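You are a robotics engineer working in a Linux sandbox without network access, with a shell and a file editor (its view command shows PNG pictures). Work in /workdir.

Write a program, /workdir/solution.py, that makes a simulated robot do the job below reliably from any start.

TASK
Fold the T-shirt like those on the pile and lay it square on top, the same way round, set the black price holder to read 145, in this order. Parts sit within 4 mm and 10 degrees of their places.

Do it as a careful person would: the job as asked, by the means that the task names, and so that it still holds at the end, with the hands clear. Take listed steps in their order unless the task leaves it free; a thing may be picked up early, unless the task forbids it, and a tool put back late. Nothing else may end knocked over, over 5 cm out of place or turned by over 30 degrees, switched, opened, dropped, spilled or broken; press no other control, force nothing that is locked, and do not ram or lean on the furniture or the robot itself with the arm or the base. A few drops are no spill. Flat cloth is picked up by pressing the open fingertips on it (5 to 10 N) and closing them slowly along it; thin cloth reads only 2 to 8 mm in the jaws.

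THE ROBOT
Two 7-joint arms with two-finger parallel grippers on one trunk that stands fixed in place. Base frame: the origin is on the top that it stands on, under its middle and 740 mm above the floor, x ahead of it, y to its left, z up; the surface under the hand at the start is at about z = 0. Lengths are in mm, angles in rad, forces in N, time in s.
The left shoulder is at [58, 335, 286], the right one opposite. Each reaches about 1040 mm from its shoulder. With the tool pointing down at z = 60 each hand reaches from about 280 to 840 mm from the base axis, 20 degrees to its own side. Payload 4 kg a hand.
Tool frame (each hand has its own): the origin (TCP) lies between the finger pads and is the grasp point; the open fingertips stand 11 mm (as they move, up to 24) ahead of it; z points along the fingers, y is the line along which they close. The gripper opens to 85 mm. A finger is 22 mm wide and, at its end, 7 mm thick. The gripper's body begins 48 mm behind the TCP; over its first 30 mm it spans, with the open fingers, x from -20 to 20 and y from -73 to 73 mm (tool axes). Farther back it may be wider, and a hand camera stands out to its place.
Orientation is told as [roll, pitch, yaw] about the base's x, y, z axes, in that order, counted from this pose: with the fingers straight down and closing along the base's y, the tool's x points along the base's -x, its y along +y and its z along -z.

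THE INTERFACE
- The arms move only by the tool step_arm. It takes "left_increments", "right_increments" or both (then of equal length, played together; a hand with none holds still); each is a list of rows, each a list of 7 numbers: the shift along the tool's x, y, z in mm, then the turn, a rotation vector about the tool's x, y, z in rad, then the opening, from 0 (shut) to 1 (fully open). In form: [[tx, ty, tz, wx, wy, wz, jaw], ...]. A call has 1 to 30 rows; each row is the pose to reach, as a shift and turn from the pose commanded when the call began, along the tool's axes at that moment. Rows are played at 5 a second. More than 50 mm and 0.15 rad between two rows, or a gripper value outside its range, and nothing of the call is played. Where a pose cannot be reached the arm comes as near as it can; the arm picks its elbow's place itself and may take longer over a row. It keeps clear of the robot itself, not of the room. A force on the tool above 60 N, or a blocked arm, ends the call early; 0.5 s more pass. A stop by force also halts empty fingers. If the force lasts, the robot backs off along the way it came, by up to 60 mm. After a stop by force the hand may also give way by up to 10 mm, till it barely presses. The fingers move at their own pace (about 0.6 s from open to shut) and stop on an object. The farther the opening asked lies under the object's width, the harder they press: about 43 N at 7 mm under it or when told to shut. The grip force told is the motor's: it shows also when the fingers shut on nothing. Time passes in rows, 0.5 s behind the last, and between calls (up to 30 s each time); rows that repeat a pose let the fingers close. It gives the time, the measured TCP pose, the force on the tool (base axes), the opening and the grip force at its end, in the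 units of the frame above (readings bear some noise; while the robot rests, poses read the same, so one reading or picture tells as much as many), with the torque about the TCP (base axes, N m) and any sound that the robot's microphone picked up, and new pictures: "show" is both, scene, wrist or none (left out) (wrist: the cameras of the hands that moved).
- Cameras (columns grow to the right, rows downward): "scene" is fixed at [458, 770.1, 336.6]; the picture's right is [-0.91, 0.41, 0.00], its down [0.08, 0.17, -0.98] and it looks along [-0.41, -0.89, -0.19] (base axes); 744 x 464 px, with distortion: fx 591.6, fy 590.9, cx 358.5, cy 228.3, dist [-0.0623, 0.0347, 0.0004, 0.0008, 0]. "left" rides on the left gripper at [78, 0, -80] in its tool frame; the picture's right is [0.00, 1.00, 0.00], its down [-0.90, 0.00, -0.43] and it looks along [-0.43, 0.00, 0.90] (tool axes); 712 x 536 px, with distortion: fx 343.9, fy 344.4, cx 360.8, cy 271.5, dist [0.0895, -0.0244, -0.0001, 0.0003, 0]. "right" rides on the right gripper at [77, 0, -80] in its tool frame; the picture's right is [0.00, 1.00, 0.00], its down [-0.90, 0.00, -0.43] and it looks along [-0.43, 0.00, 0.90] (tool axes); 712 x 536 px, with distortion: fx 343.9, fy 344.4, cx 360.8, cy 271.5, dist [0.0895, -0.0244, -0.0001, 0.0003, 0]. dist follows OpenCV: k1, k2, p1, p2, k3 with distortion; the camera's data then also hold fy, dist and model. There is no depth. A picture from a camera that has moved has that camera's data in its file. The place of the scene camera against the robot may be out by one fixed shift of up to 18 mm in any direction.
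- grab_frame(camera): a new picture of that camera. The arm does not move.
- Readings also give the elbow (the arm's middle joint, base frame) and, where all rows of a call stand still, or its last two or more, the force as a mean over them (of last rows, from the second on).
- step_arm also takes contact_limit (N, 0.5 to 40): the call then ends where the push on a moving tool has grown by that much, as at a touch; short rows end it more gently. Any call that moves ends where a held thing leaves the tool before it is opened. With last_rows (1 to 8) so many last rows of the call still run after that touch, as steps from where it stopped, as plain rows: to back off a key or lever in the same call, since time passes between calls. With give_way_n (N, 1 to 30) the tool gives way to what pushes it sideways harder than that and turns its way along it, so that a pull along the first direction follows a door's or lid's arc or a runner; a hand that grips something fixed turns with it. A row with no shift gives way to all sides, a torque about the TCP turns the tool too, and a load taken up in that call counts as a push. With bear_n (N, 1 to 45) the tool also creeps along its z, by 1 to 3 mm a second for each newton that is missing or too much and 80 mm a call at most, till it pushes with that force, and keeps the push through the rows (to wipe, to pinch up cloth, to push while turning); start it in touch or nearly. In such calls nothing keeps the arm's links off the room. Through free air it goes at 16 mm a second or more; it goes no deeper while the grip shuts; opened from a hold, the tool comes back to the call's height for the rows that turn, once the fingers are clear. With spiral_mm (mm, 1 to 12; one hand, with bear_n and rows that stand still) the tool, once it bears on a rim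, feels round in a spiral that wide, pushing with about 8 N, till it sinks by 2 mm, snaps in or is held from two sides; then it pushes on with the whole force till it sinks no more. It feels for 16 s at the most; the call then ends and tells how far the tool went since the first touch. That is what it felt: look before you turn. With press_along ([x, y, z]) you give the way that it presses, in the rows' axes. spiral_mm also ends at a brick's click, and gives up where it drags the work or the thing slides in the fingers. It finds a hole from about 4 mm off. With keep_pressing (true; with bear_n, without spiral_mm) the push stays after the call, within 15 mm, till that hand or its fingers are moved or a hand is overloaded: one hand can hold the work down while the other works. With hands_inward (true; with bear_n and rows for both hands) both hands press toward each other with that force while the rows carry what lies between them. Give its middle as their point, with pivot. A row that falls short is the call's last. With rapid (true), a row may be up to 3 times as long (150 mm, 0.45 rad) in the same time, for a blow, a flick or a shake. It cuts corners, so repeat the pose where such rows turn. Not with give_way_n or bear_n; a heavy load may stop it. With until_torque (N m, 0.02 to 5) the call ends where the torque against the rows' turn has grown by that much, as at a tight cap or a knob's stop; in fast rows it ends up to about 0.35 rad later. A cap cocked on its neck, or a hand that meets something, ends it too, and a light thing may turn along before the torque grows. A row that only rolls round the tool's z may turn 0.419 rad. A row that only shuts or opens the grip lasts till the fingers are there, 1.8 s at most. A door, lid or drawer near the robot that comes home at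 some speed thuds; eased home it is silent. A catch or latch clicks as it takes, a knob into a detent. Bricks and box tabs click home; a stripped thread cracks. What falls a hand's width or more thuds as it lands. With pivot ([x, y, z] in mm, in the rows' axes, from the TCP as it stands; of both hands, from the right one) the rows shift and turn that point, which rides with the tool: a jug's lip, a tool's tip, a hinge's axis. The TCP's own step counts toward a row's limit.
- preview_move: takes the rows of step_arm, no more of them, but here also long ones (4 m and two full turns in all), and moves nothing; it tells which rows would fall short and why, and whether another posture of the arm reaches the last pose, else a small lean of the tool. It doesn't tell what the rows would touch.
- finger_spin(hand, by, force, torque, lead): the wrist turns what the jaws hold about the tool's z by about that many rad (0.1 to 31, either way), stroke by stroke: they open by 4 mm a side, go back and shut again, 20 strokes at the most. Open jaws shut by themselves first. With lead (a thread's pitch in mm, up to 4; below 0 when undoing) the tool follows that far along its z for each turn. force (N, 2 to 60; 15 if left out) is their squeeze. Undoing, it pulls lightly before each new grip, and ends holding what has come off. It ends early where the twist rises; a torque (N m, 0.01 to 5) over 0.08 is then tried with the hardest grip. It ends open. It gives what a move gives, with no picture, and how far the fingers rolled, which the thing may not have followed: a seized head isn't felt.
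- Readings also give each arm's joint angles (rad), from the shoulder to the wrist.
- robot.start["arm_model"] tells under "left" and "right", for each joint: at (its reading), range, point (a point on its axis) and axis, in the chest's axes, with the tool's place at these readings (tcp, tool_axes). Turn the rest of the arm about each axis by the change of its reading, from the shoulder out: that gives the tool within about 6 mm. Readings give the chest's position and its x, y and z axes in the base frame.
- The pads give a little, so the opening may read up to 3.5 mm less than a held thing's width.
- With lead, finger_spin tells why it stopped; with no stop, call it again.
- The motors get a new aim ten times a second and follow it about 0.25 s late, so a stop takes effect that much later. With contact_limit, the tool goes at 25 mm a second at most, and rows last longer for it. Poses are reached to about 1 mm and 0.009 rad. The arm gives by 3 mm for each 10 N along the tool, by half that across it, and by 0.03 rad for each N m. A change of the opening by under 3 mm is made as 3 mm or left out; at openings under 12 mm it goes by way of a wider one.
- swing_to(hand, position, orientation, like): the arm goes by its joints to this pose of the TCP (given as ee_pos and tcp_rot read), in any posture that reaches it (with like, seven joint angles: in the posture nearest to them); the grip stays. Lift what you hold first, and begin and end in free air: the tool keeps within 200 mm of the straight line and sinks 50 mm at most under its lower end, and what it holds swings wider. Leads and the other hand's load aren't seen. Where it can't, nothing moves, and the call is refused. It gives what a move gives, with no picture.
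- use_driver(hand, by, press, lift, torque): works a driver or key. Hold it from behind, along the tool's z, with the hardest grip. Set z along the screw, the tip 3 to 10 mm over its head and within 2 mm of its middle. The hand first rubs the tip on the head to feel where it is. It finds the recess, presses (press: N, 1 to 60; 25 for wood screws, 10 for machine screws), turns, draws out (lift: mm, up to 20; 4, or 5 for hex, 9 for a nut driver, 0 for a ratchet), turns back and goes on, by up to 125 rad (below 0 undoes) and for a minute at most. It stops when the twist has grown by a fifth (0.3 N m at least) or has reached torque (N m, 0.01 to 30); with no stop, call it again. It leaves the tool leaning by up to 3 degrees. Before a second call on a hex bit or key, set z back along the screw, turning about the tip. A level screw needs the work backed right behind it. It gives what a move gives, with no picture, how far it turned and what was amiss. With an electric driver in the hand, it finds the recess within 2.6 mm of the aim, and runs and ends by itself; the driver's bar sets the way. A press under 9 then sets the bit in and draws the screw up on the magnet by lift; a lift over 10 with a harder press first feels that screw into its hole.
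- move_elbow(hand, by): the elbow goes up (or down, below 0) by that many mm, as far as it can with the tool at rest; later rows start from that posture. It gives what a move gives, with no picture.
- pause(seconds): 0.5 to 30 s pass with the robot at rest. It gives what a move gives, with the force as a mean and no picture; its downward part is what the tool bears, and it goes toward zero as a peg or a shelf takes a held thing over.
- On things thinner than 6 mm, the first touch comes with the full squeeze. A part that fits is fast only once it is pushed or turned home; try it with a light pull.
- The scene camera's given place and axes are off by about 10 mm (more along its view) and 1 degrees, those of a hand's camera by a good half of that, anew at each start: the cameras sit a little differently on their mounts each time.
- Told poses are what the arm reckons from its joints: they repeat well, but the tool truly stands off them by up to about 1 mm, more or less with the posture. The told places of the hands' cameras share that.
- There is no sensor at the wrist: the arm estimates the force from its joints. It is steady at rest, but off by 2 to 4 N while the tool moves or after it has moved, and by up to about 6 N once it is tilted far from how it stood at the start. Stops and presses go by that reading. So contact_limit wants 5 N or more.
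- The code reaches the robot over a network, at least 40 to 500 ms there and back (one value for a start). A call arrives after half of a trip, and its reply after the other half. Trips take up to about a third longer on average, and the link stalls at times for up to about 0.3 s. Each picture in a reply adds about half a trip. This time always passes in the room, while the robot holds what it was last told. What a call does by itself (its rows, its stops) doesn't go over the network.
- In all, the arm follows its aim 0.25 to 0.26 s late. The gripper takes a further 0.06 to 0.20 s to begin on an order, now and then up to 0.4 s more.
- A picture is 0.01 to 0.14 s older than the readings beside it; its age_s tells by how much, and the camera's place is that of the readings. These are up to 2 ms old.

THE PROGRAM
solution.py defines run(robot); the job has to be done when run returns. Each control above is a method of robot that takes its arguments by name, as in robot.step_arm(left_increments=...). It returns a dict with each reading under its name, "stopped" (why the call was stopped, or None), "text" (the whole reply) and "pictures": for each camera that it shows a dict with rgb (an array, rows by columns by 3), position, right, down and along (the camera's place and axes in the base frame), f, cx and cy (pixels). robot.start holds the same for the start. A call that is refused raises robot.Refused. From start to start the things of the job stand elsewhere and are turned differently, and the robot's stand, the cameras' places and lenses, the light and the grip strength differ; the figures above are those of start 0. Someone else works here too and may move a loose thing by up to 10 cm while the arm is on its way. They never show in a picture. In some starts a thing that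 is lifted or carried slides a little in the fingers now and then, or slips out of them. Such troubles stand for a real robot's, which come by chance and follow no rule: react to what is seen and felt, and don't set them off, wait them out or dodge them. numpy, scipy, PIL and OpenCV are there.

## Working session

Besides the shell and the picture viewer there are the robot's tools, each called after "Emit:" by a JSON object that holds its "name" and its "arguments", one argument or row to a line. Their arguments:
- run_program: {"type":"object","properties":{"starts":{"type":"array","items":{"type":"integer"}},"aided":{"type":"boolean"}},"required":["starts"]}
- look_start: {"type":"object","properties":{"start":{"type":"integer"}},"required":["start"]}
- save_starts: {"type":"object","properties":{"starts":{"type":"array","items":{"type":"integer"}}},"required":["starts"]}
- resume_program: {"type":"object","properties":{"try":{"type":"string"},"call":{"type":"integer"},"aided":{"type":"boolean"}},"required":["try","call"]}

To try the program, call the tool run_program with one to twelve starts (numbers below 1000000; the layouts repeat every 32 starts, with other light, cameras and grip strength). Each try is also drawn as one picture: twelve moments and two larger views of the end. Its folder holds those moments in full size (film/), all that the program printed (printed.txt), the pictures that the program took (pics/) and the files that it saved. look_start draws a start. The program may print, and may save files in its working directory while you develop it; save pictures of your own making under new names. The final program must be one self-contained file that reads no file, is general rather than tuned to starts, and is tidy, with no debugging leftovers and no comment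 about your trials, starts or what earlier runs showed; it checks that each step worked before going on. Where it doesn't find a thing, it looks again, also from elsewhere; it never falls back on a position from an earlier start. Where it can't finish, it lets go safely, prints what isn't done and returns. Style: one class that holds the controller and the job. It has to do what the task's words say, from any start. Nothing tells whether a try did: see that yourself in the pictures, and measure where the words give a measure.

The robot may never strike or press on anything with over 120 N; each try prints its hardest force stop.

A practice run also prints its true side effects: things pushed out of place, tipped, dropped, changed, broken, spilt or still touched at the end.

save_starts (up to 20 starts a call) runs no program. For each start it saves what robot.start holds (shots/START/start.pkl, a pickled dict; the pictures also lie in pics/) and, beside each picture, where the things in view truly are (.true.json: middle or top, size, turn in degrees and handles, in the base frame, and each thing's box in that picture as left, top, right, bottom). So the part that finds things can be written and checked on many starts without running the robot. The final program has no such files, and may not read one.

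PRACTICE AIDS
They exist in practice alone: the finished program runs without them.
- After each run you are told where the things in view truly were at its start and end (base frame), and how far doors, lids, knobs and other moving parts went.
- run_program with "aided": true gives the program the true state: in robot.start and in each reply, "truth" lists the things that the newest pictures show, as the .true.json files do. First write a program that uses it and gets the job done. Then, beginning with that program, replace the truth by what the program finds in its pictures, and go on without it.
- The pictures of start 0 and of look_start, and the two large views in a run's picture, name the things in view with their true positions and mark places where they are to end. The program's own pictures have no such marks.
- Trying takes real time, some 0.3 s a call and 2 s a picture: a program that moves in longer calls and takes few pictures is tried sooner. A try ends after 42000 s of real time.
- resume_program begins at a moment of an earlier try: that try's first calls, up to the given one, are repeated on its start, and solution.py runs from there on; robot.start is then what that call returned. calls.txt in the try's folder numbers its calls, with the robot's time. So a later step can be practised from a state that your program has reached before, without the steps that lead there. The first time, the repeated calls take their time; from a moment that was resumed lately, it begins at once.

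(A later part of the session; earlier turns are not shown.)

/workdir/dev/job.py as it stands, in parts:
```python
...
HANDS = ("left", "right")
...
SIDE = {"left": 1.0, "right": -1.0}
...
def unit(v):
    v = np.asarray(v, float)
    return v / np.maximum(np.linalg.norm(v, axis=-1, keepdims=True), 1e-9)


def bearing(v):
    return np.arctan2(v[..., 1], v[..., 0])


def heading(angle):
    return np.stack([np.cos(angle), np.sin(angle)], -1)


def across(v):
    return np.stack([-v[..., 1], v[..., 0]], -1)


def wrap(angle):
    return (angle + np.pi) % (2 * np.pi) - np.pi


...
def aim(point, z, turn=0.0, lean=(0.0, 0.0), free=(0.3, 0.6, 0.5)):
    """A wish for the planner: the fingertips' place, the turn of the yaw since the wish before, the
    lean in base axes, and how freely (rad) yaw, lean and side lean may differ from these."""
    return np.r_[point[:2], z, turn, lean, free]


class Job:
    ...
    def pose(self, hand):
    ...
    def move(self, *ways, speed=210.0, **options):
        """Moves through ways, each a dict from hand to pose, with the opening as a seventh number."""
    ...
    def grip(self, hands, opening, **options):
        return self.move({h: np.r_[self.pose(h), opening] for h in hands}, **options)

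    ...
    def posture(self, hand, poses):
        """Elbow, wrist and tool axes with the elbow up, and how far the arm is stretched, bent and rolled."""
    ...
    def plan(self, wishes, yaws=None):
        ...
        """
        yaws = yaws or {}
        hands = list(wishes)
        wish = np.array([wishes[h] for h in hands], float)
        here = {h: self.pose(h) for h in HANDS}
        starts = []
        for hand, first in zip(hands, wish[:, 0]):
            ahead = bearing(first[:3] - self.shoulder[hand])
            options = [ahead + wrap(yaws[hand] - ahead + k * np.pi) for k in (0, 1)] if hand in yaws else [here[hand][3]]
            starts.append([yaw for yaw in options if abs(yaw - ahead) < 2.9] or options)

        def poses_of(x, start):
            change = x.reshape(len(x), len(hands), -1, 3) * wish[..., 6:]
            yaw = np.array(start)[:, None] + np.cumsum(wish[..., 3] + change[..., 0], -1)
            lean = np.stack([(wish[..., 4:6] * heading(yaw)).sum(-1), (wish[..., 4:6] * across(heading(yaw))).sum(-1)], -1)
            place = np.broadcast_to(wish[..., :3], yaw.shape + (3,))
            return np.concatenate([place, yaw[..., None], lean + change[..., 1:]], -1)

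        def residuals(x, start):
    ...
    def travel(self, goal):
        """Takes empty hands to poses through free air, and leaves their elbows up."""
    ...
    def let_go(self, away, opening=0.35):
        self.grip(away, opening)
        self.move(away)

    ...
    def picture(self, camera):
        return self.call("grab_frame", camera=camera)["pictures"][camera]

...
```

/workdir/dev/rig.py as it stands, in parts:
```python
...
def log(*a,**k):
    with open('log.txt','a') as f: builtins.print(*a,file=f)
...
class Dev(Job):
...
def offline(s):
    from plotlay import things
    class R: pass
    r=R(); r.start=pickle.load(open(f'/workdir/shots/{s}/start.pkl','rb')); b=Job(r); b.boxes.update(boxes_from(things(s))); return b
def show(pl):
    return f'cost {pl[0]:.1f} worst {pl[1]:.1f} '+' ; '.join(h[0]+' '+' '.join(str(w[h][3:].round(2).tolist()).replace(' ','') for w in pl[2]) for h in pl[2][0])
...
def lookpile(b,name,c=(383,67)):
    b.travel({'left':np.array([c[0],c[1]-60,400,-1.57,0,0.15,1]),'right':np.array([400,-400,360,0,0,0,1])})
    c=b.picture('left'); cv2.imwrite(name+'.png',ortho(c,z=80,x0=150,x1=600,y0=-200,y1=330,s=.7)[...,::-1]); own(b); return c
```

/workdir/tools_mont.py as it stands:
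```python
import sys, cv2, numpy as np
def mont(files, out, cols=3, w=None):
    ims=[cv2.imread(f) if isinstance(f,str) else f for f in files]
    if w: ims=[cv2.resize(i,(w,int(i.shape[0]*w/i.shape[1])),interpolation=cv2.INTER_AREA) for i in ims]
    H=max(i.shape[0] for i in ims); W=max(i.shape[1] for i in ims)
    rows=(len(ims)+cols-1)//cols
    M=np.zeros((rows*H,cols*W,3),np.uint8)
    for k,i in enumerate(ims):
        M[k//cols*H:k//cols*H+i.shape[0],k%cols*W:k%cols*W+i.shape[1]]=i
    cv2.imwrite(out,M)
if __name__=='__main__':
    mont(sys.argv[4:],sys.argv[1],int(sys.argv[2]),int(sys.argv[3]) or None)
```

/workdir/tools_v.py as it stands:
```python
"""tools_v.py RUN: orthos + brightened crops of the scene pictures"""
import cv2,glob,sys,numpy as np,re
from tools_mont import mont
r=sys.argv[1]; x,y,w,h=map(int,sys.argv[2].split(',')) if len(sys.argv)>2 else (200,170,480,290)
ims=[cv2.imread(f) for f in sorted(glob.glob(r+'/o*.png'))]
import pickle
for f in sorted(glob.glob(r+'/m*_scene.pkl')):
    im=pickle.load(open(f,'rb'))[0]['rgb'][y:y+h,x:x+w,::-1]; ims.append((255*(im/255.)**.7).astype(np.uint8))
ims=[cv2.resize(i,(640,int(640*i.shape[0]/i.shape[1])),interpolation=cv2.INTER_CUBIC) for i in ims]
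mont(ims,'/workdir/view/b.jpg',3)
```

View /workdir/view/b.jpg

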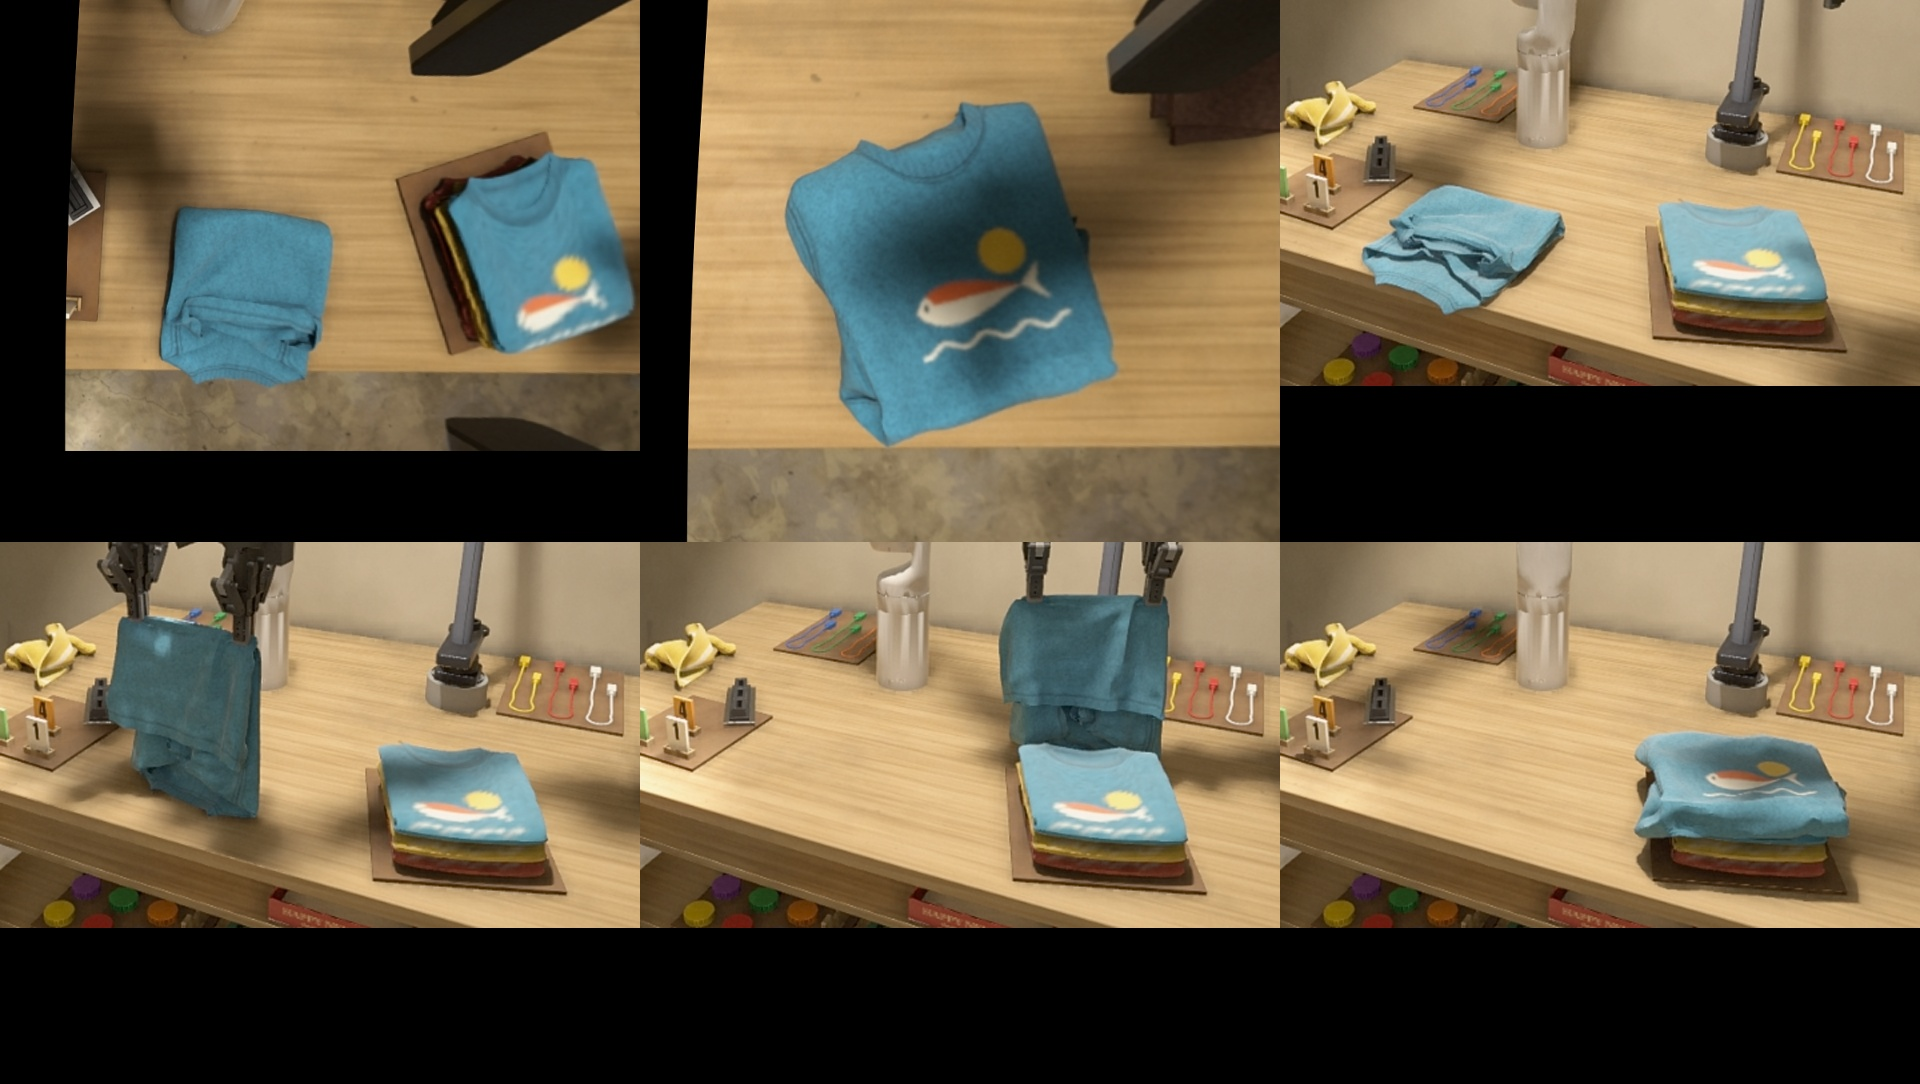

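```bash
cd /workdir
cat > dev/exp.py <<'E'
from rig import *
def plan(b,tilt=.85):
    u=unit([.994,-.125]); v=across(u)
    edge={'right':np.array([486,-380.]),'left':np.array([496,-180.])}
    e=heading(np.radians(18)); n=across(e); c0=np.array([383,67.])-e*114.5
    W={}; Y={}
    for h in HANDS:
        s=SIDE[h]; d=heading(bearing(-s*v)-s*.45); g=edge[h]-s*v*26
        Q=lambda a:c0+e*a+n*s*73
        t=-s*(np.pi-.9)/4; L=-s*n
        stiff=(.02,.03,.03)
        W[h]=[aim(g-d*62,80,lean=d*tilt,free=(.2,.1,.1)),aim(g-d*62,22,lean=d*tilt,free=stiff),aim(g,22,lean=d*tilt,free=stiff),
              aim(g-u*25,100,turn=t,lean=d*tilt,free=(.1,.3,.3)),aim(g-u*70,220,turn=t,lean=-s*v*.7,free=(.1,.3,.3)),aim((g+Q(250))/2,275,turn=.2,lean=L*.7,free=(.1,.3,.3)),aim(Q(262),265,turn=.23,lean=L*.7,free=(.1,.3,.3)),
              aim(Q(255),215,lean=L*.7,free=(.1,.3,.3)),aim(Q(175),185,turn=t,lean=L*.7,free=(.1,.3,.3)),aim(Q(110),135,turn=t,lean=L*.7,free=(.1,.3,.3)),aim(Q(82),96,turn=t*.5,lean=L*.8,free=(.1,.2,.2)),aim(Q(82)-L*60,105,lean=L*.8,free=(.02,.1,.1))]
        Y[h]=bearing(d)-s*np.pi/2
    return b.plan(W,Y)
def run(robot):
    b=Dev(robot); b.boxes.update(offline(9).boxes)
    pl=plan(b); log(show(pl)); w=pl[2]
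    b.travel({h:np.r_[p,.55] for h,p in w[0].items()})
    b.move({h:p+[0,0,10,0,0,0] for h,p in w[1].items()})
    z={}
    for h in HANDS:
        b.move({h:w[1][h]-[0,0,8,0,0,0]},contact_limit=5); z[h]=b.pose(h)[2]+.5
    b.move({h:np.r_[p[:2],z[h],p[3:]] for h,p in w[2].items()},speed=60); b.picture('scene')
    b.grip(HANDS,0.); 
    b.move(*w[3:5]); b.picture('scene'); b.move(*w[5:8],speed=150); b.picture('scene'); b.move(*w[8:-1],speed=150); b.picture('scene'); b.let_go(w[-1],.4)
    b.move({h:b.pose(h)+[0,0,100,0,0,0] for h in HANDS})
    lookpile(b,'o2'); b.picture('scene')
if __name__=='__main__': print(show(plan(offline(9))))
E
cd dev; time python3 exp.py
```

```text
cost 23.0 worst 1.0 l [-0.21,-0.3,-0.79] [-0.21,-0.31,-0.79] [-0.2,-0.31,-0.79] [-0.67,0.09,-0.81] [-1.13,0.56,-0.4] [-0.84,0.63,-0.3] [-0.52,0.53,-0.46] [-0.43,0.49,-0.49] [-0.9,0.64,-0.24] [-1.36,0.68,0.05] [-1.54,0.61,0.03] [-1.54,0.61,0.01] ; r [-3.09,0.23,-0.82] [-3.09,0.24,-0.81] [-3.09,0.23,-0.82] [-2.54,-0.23,-0.77] [-1.98,-0.63,-0.25] [-1.78,-0.61,-0.33] [-1.55,-0.67,-0.21] [-1.55,-0.67,-0.17] [-0.99,-0.66,0.18] [-0.44,-0.48,0.5] [-0.16,-0.37,0.71] [-0.16,-0.36,0.71]
real	0m3.484s
user	0m6.151s
sys	0m0.204s
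```

```bash
cd /workdir; python3 - <<'E'
s=open('dev/job.py').read()
s=s.replace('''            options = [ahead + wrap(yaws[hand] - ahead + k * np.pi) for k in (0, 1)] if hand in yaws else [here[hand][3]]
            starts.append([yaw for yaw in options if abs(yaw - ahead) < 2.9] or options)
''','''            options = [here[hand][3]]
            if hand in yaws:
                options = ahead + wrap(2 * (yaws[hand] - ahead)) / 2 + np.array([-np.pi, 0, np.pi])
                options = options[np.argsort(abs(options + wish[hands.index(hand), :, 3].sum() / 2 - ahead))[:2]]
            starts.append(options)
''')
open('dev/job.py','w').write(s)
E
cd dev; cat >> exp.py <<'E'
if __name__=='__main__':
    b=offline(9); pl=plan(b)
    for h in HANDS: print(np.array(b.posture(h,np.array([w[h] for w in pl[2]]))[3:]))
E
time python3 exp.py
```

```text
cost 10.0 worst 1.1 l [2.56,-0.0,0.85] [2.56,-0.0,0.85] [2.56,-0.0,0.85] [2.01,-0.43,0.68] [1.45,-0.68,0.04] [1.65,-0.68,-0.13] [1.88,-0.7,-0.02] [1.88,-0.69,-0.03] [1.32,-0.58,-0.37] [0.76,-0.33,-0.61] [0.48,-0.32,-0.68] [0.48,-0.33,-0.71] ; r [-3.1,0.24,-0.82] [-3.1,0.24,-0.81] [-3.1,0.24,-0.81] [-2.54,-0.22,-0.77] [-1.99,-0.63,-0.26] [-1.79,-0.61,-0.34] [-1.56,-0.66,-0.21] [-1.56,-0.67,-0.18] [-1.0,-0.66,0.18] [-0.44,-0.49,0.5] [-0.16,-0.37,0.7] [-0.16,-0.37,0.71]
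[[661.94 663.22 656.78 631.44 549.49 467.01 442.26 408.24 333.46 262.64 266.2  261.49]
 [  1.35   1.29   1.22   1.2    0.88   0.78   1.03   0.9    0.79   0.69   0.77   0.84]
 [  2.66   2.6    2.63   2.14   1.65   1.48   1.27   1.12   0.41  -0.51  -0.89  -0.93]]
[[618.51 619.59 573.79 542.4  461.19 568.78 625.72 592.09 514.74 441.62 403.33 411.62]
 [  1.63   1.55   1.4    1.43   1.35   1.5    1.39   1.23   1.09   0.95   0.92   1.  ]
 [ -2.39  -2.36  -2.33  -1.8   -1.16  -1.57  -1.69  -1.57  -0.86  -0.08   0.51   0.53]]
real	0m8.163s
user	0m15.558s
sys	0m0.329s
```

Emit:
{"name": "resume_program", "arguments": {
  "try": "runs/023_start9",
  "call": 77,
  "aided": true
}}

```text
start 9: the program ran to its end; ended at 218 s after 21 calls; force stops 0; side effects: none; picture: runs/024_start9/film.png
truly, at the start (base frame, mm): blue t-shirt middle [300.0, -197.0, 32.0], its own corners (two of the hem, then the upper outer ends) [[304.0, -276.0, 1.0], [295.0, -204.0, 1.0], [398.0, -148.0, 1.0], [223.0, -252.0, 1.0]], the middle of its top edge [322.0, -113.0, 5.0], 20% lying open; price holder middle [283.0, -529.0, 17.0], turned -147.0 degrees; number tile middle [463.0, -514.0, 35.0], turned 87.0 degrees; number tile middle [401.0, -551.0, 35.0], turned 87.0 degrees; number tile middle [459.0, -594.0, 35.0], turned 87.0 degrees; folded t-shirt middle [383.0, 67.0, 58.0], turned 108.0 degrees; folded t-shirt middle [387.0, 67.0, 37.0], turned 109.0 degrees; number board middle [386.0, -550.0, 8.0], turned 87.0 degrees; folded t-shirt middle [377.0, 68.0, 16.0], turned 107.0 degrees; shirt board middle [382.0, 68.0, 3.0], turned 108.0 degrees
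truly, at the end (base frame, mm): blue t-shirt middle [400.0, 83.0, 84.0], its own corners (two of the hem, then the upper outer ends) [[350.0, -12.0, 70.0], [306.0, 114.0, 77.0], [401.0, 51.0, 80.0], [361.0, 90.0, 80.0]], the middle of its top edge [335.0, 89.0, 112.0], 27% lying open; price holder middle [283.0, -529.0, 17.0], turned -147.0 degrees; number tile middle [463.0, -514.0, 35.0], turned 87.0 degrees; number tile middle [401.0, -551.0, 35.0], turned 87.0 degrees; number tile middle [459.0, -594.0, 35.0], turned 87.0 degrees; folded t-shirt middle [383.0, 67.0, 58.0], turned 108.0 degrees; folded t-shirt middle [387.0, 67.0, 37.0], turned 109.0 degrees; number board middle [386.0, -550.0, 8.0], turned 87.0 degrees; folded t-shirt middle [377.0, 68.0, 16.0], turned 107.0 degrees; shirt board middle [382.0, 68.0, 3.0], turned 108.0 degrees
```

```bash
cd /workdir; R=$(ls -d runs/* | tail -1); grep -v "^\[.*grab" $R/log.txt | cut -c1-230 | tail -n +2; python3 tools_v.py $R
```

```text
[1] step t=176.3 T=11 l[391,389,330][1.03,0.0,0.0]F[-3,1,-2]g46.8 r[474,-398,142][-2.81,0.2,-0.63]F[1,1,1]g46.8  
[2] step t=181.9 T=14 l[529,-153,81][2.57,-0.0,0.85]F[0,-2,3]g46.8 r[509,-413,80][-3.1,0.23,-0.82]F[1,0,1]g46.8  
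[3] step t=182.9 T=15 l[527,-153,33][2.56,-0.01,0.85]F[0,-2,3]g46.8 r[509,-413,32][-3.09,0.24,-0.81]F[-1,0,1]g46.8  
[4] step t=184.4 T=16 l[526,-154,21][2.57,0.0,0.84]F[1,-1,2]g46.8 stopped in row 1 (left hand): the force on the tool changed by as much as was asked; the commanded pose now lies on the row's line, as far along as the tool got sto
[5] step t=185.8 T=17 r[509,-413,22][-3.09,0.24,-0.81]F[-1,0,2]g46.8 stopped in row 1 (right hand): the force on the tool changed by as much as was asked; the commanded pose now lies on the row's line, as far along as the tool got
[6] step t=188.3 T=30 l[493,-206,21][2.57,-0.0,0.85]F[0,1,2]g46.8 r[490,-355,22][-3.1,0.24,-0.81]F[2,0,0]g46.8  
[8] step t=190.2 T=52 l[493,-206,22][2.57,-0.0,0.85]F[0,1,2]g5.3 r[490,-355,21][-3.1,0.24,-0.81]F[2,0,-2]g4.0  
[9] step t=194.6 T=105 l[423,-196,220][1.44,-0.68,0.04]F[0,-2,0]g5.3 r[419,-345,219][-1.99,-0.63,-0.26]F[0,2,0]g3.7  
[11] step t=198.9 T=158 l[493,180,214][1.88,-0.69,-0.03]F[3,0,-1]g5.3 r[539,42,215][-1.55,-0.66,-0.18]F[0,1,-1]g3.7  
[13] step t=203.9 T=240 l[330,125,96][0.48,-0.32,-0.68]F[2,-2,1]g4.7 r[375,-13,96][-0.16,-0.37,0.7]F[1,1,-1]g3.7  
[15] step t=205.5 T=257 l[330,125,96][0.48,-0.32,-0.68]F[1,-2,0]g34.1 r[375,-13,95][-0.16,-0.37,0.7]F[0,2,-1]g34.4  
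[16] step t=206.6 T=266 l[310,184,105][0.49,-0.33,-0.7]F[2,-2,0]g34.1 r[393,-70,106][-0.17,-0.37,0.71]F[1,2,0]g34.4  
[17] step t=207.8 T=271 l[310,184,205][0.49,-0.33,-0.7]F[1,-1,0]g34.1 r[392,-70,206][-0.17,-0.37,0.71]F[2,0,-1]g34.4  
[18] step t=213.2 T=274 l[383,7,400][-1.57,0.0,0.15]F[-3,0,-3]g85.2 r[400,-401,359][0.0,0.01,0.0]F[0,1,2]g83.7  
[19] swin t=217.7 T=277 r[400,-400,360][0.0,0.0,0.0]F[0,-1,1]g83.7  
own [[350, -12, 70], [306, 114, 77], [401, 51, 80], [361, 90, 80]] neck [335.0, 89.0, 112.0] open 0.27 top 148.0 corners [[332, -30, 92], [512, 20, 80], [447, 202, 92], [298, 155, 76]]
```

View /workdir/view/b.jpg

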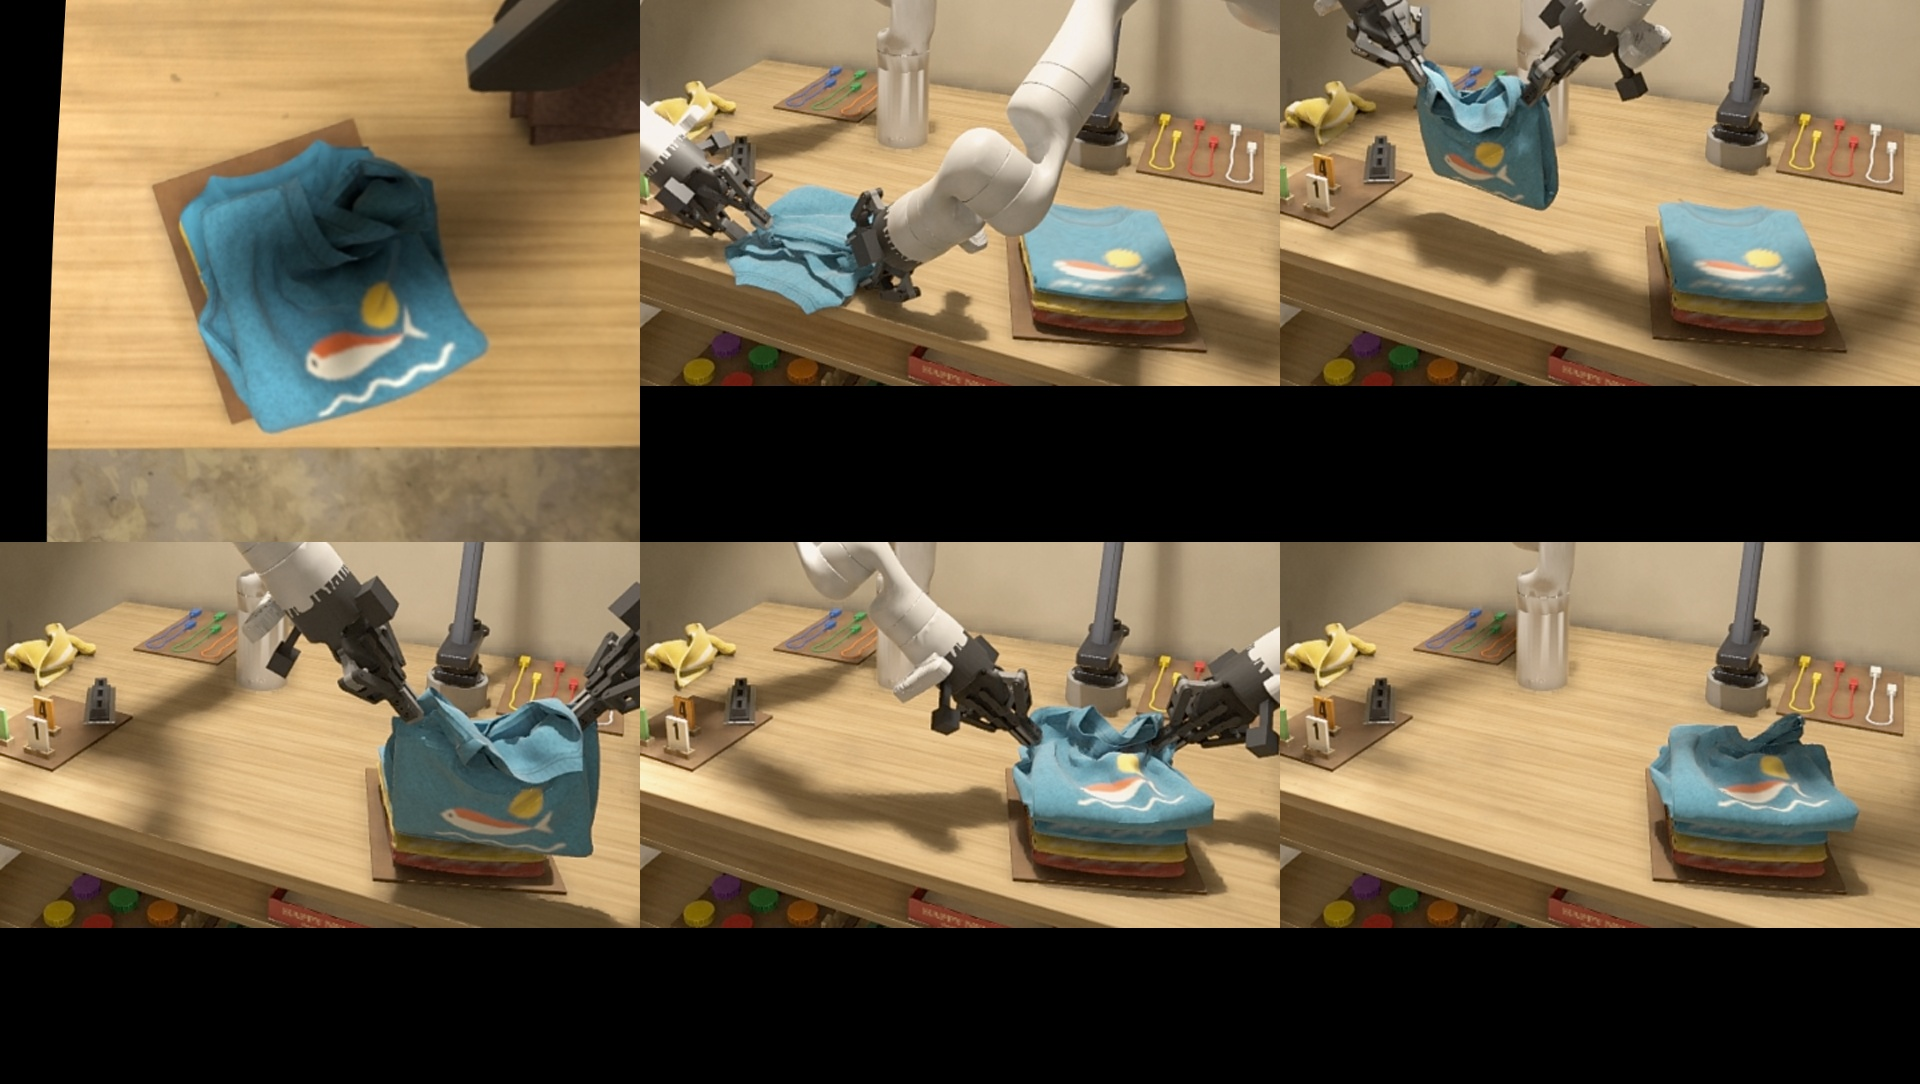

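```bash
cd /workdir && ls && ls dev runs | head -80 && wc -l dev/*.py
```

```text
__pycache__
dev
pics
runs
shots
show.sh
solution.py
start0
tools_list.py
tools_mont.py
tools_v.py
view
dev:
__pycache__
bot.py
exp.py
job.py
kin.py
log.txt
plotlay.py
rig.py
t1.py
t2.py
t3.py
var
ws.py

runs:
002_start1
004_start13
005_start1
006_start13
007_start13
008_start13
008_start8
008_start9
009_start9
010_start9
011_start9
012_start9
013_start9
014_start9
015_start9
016_start9
017_start9
018_start9
019_start9
020_start9
021_start9
022_start9
023_start9
024_start9
  154 dev/bot.py
   33 dev/exp.py
  296 dev/job.py
   50 dev/kin.py
   23 dev/plotlay.py
   57 dev/rig.py
    8 dev/t1.py
   27 dev/t2.py
   12 dev/t3.py
   16 dev/ws.py
  676 total
```

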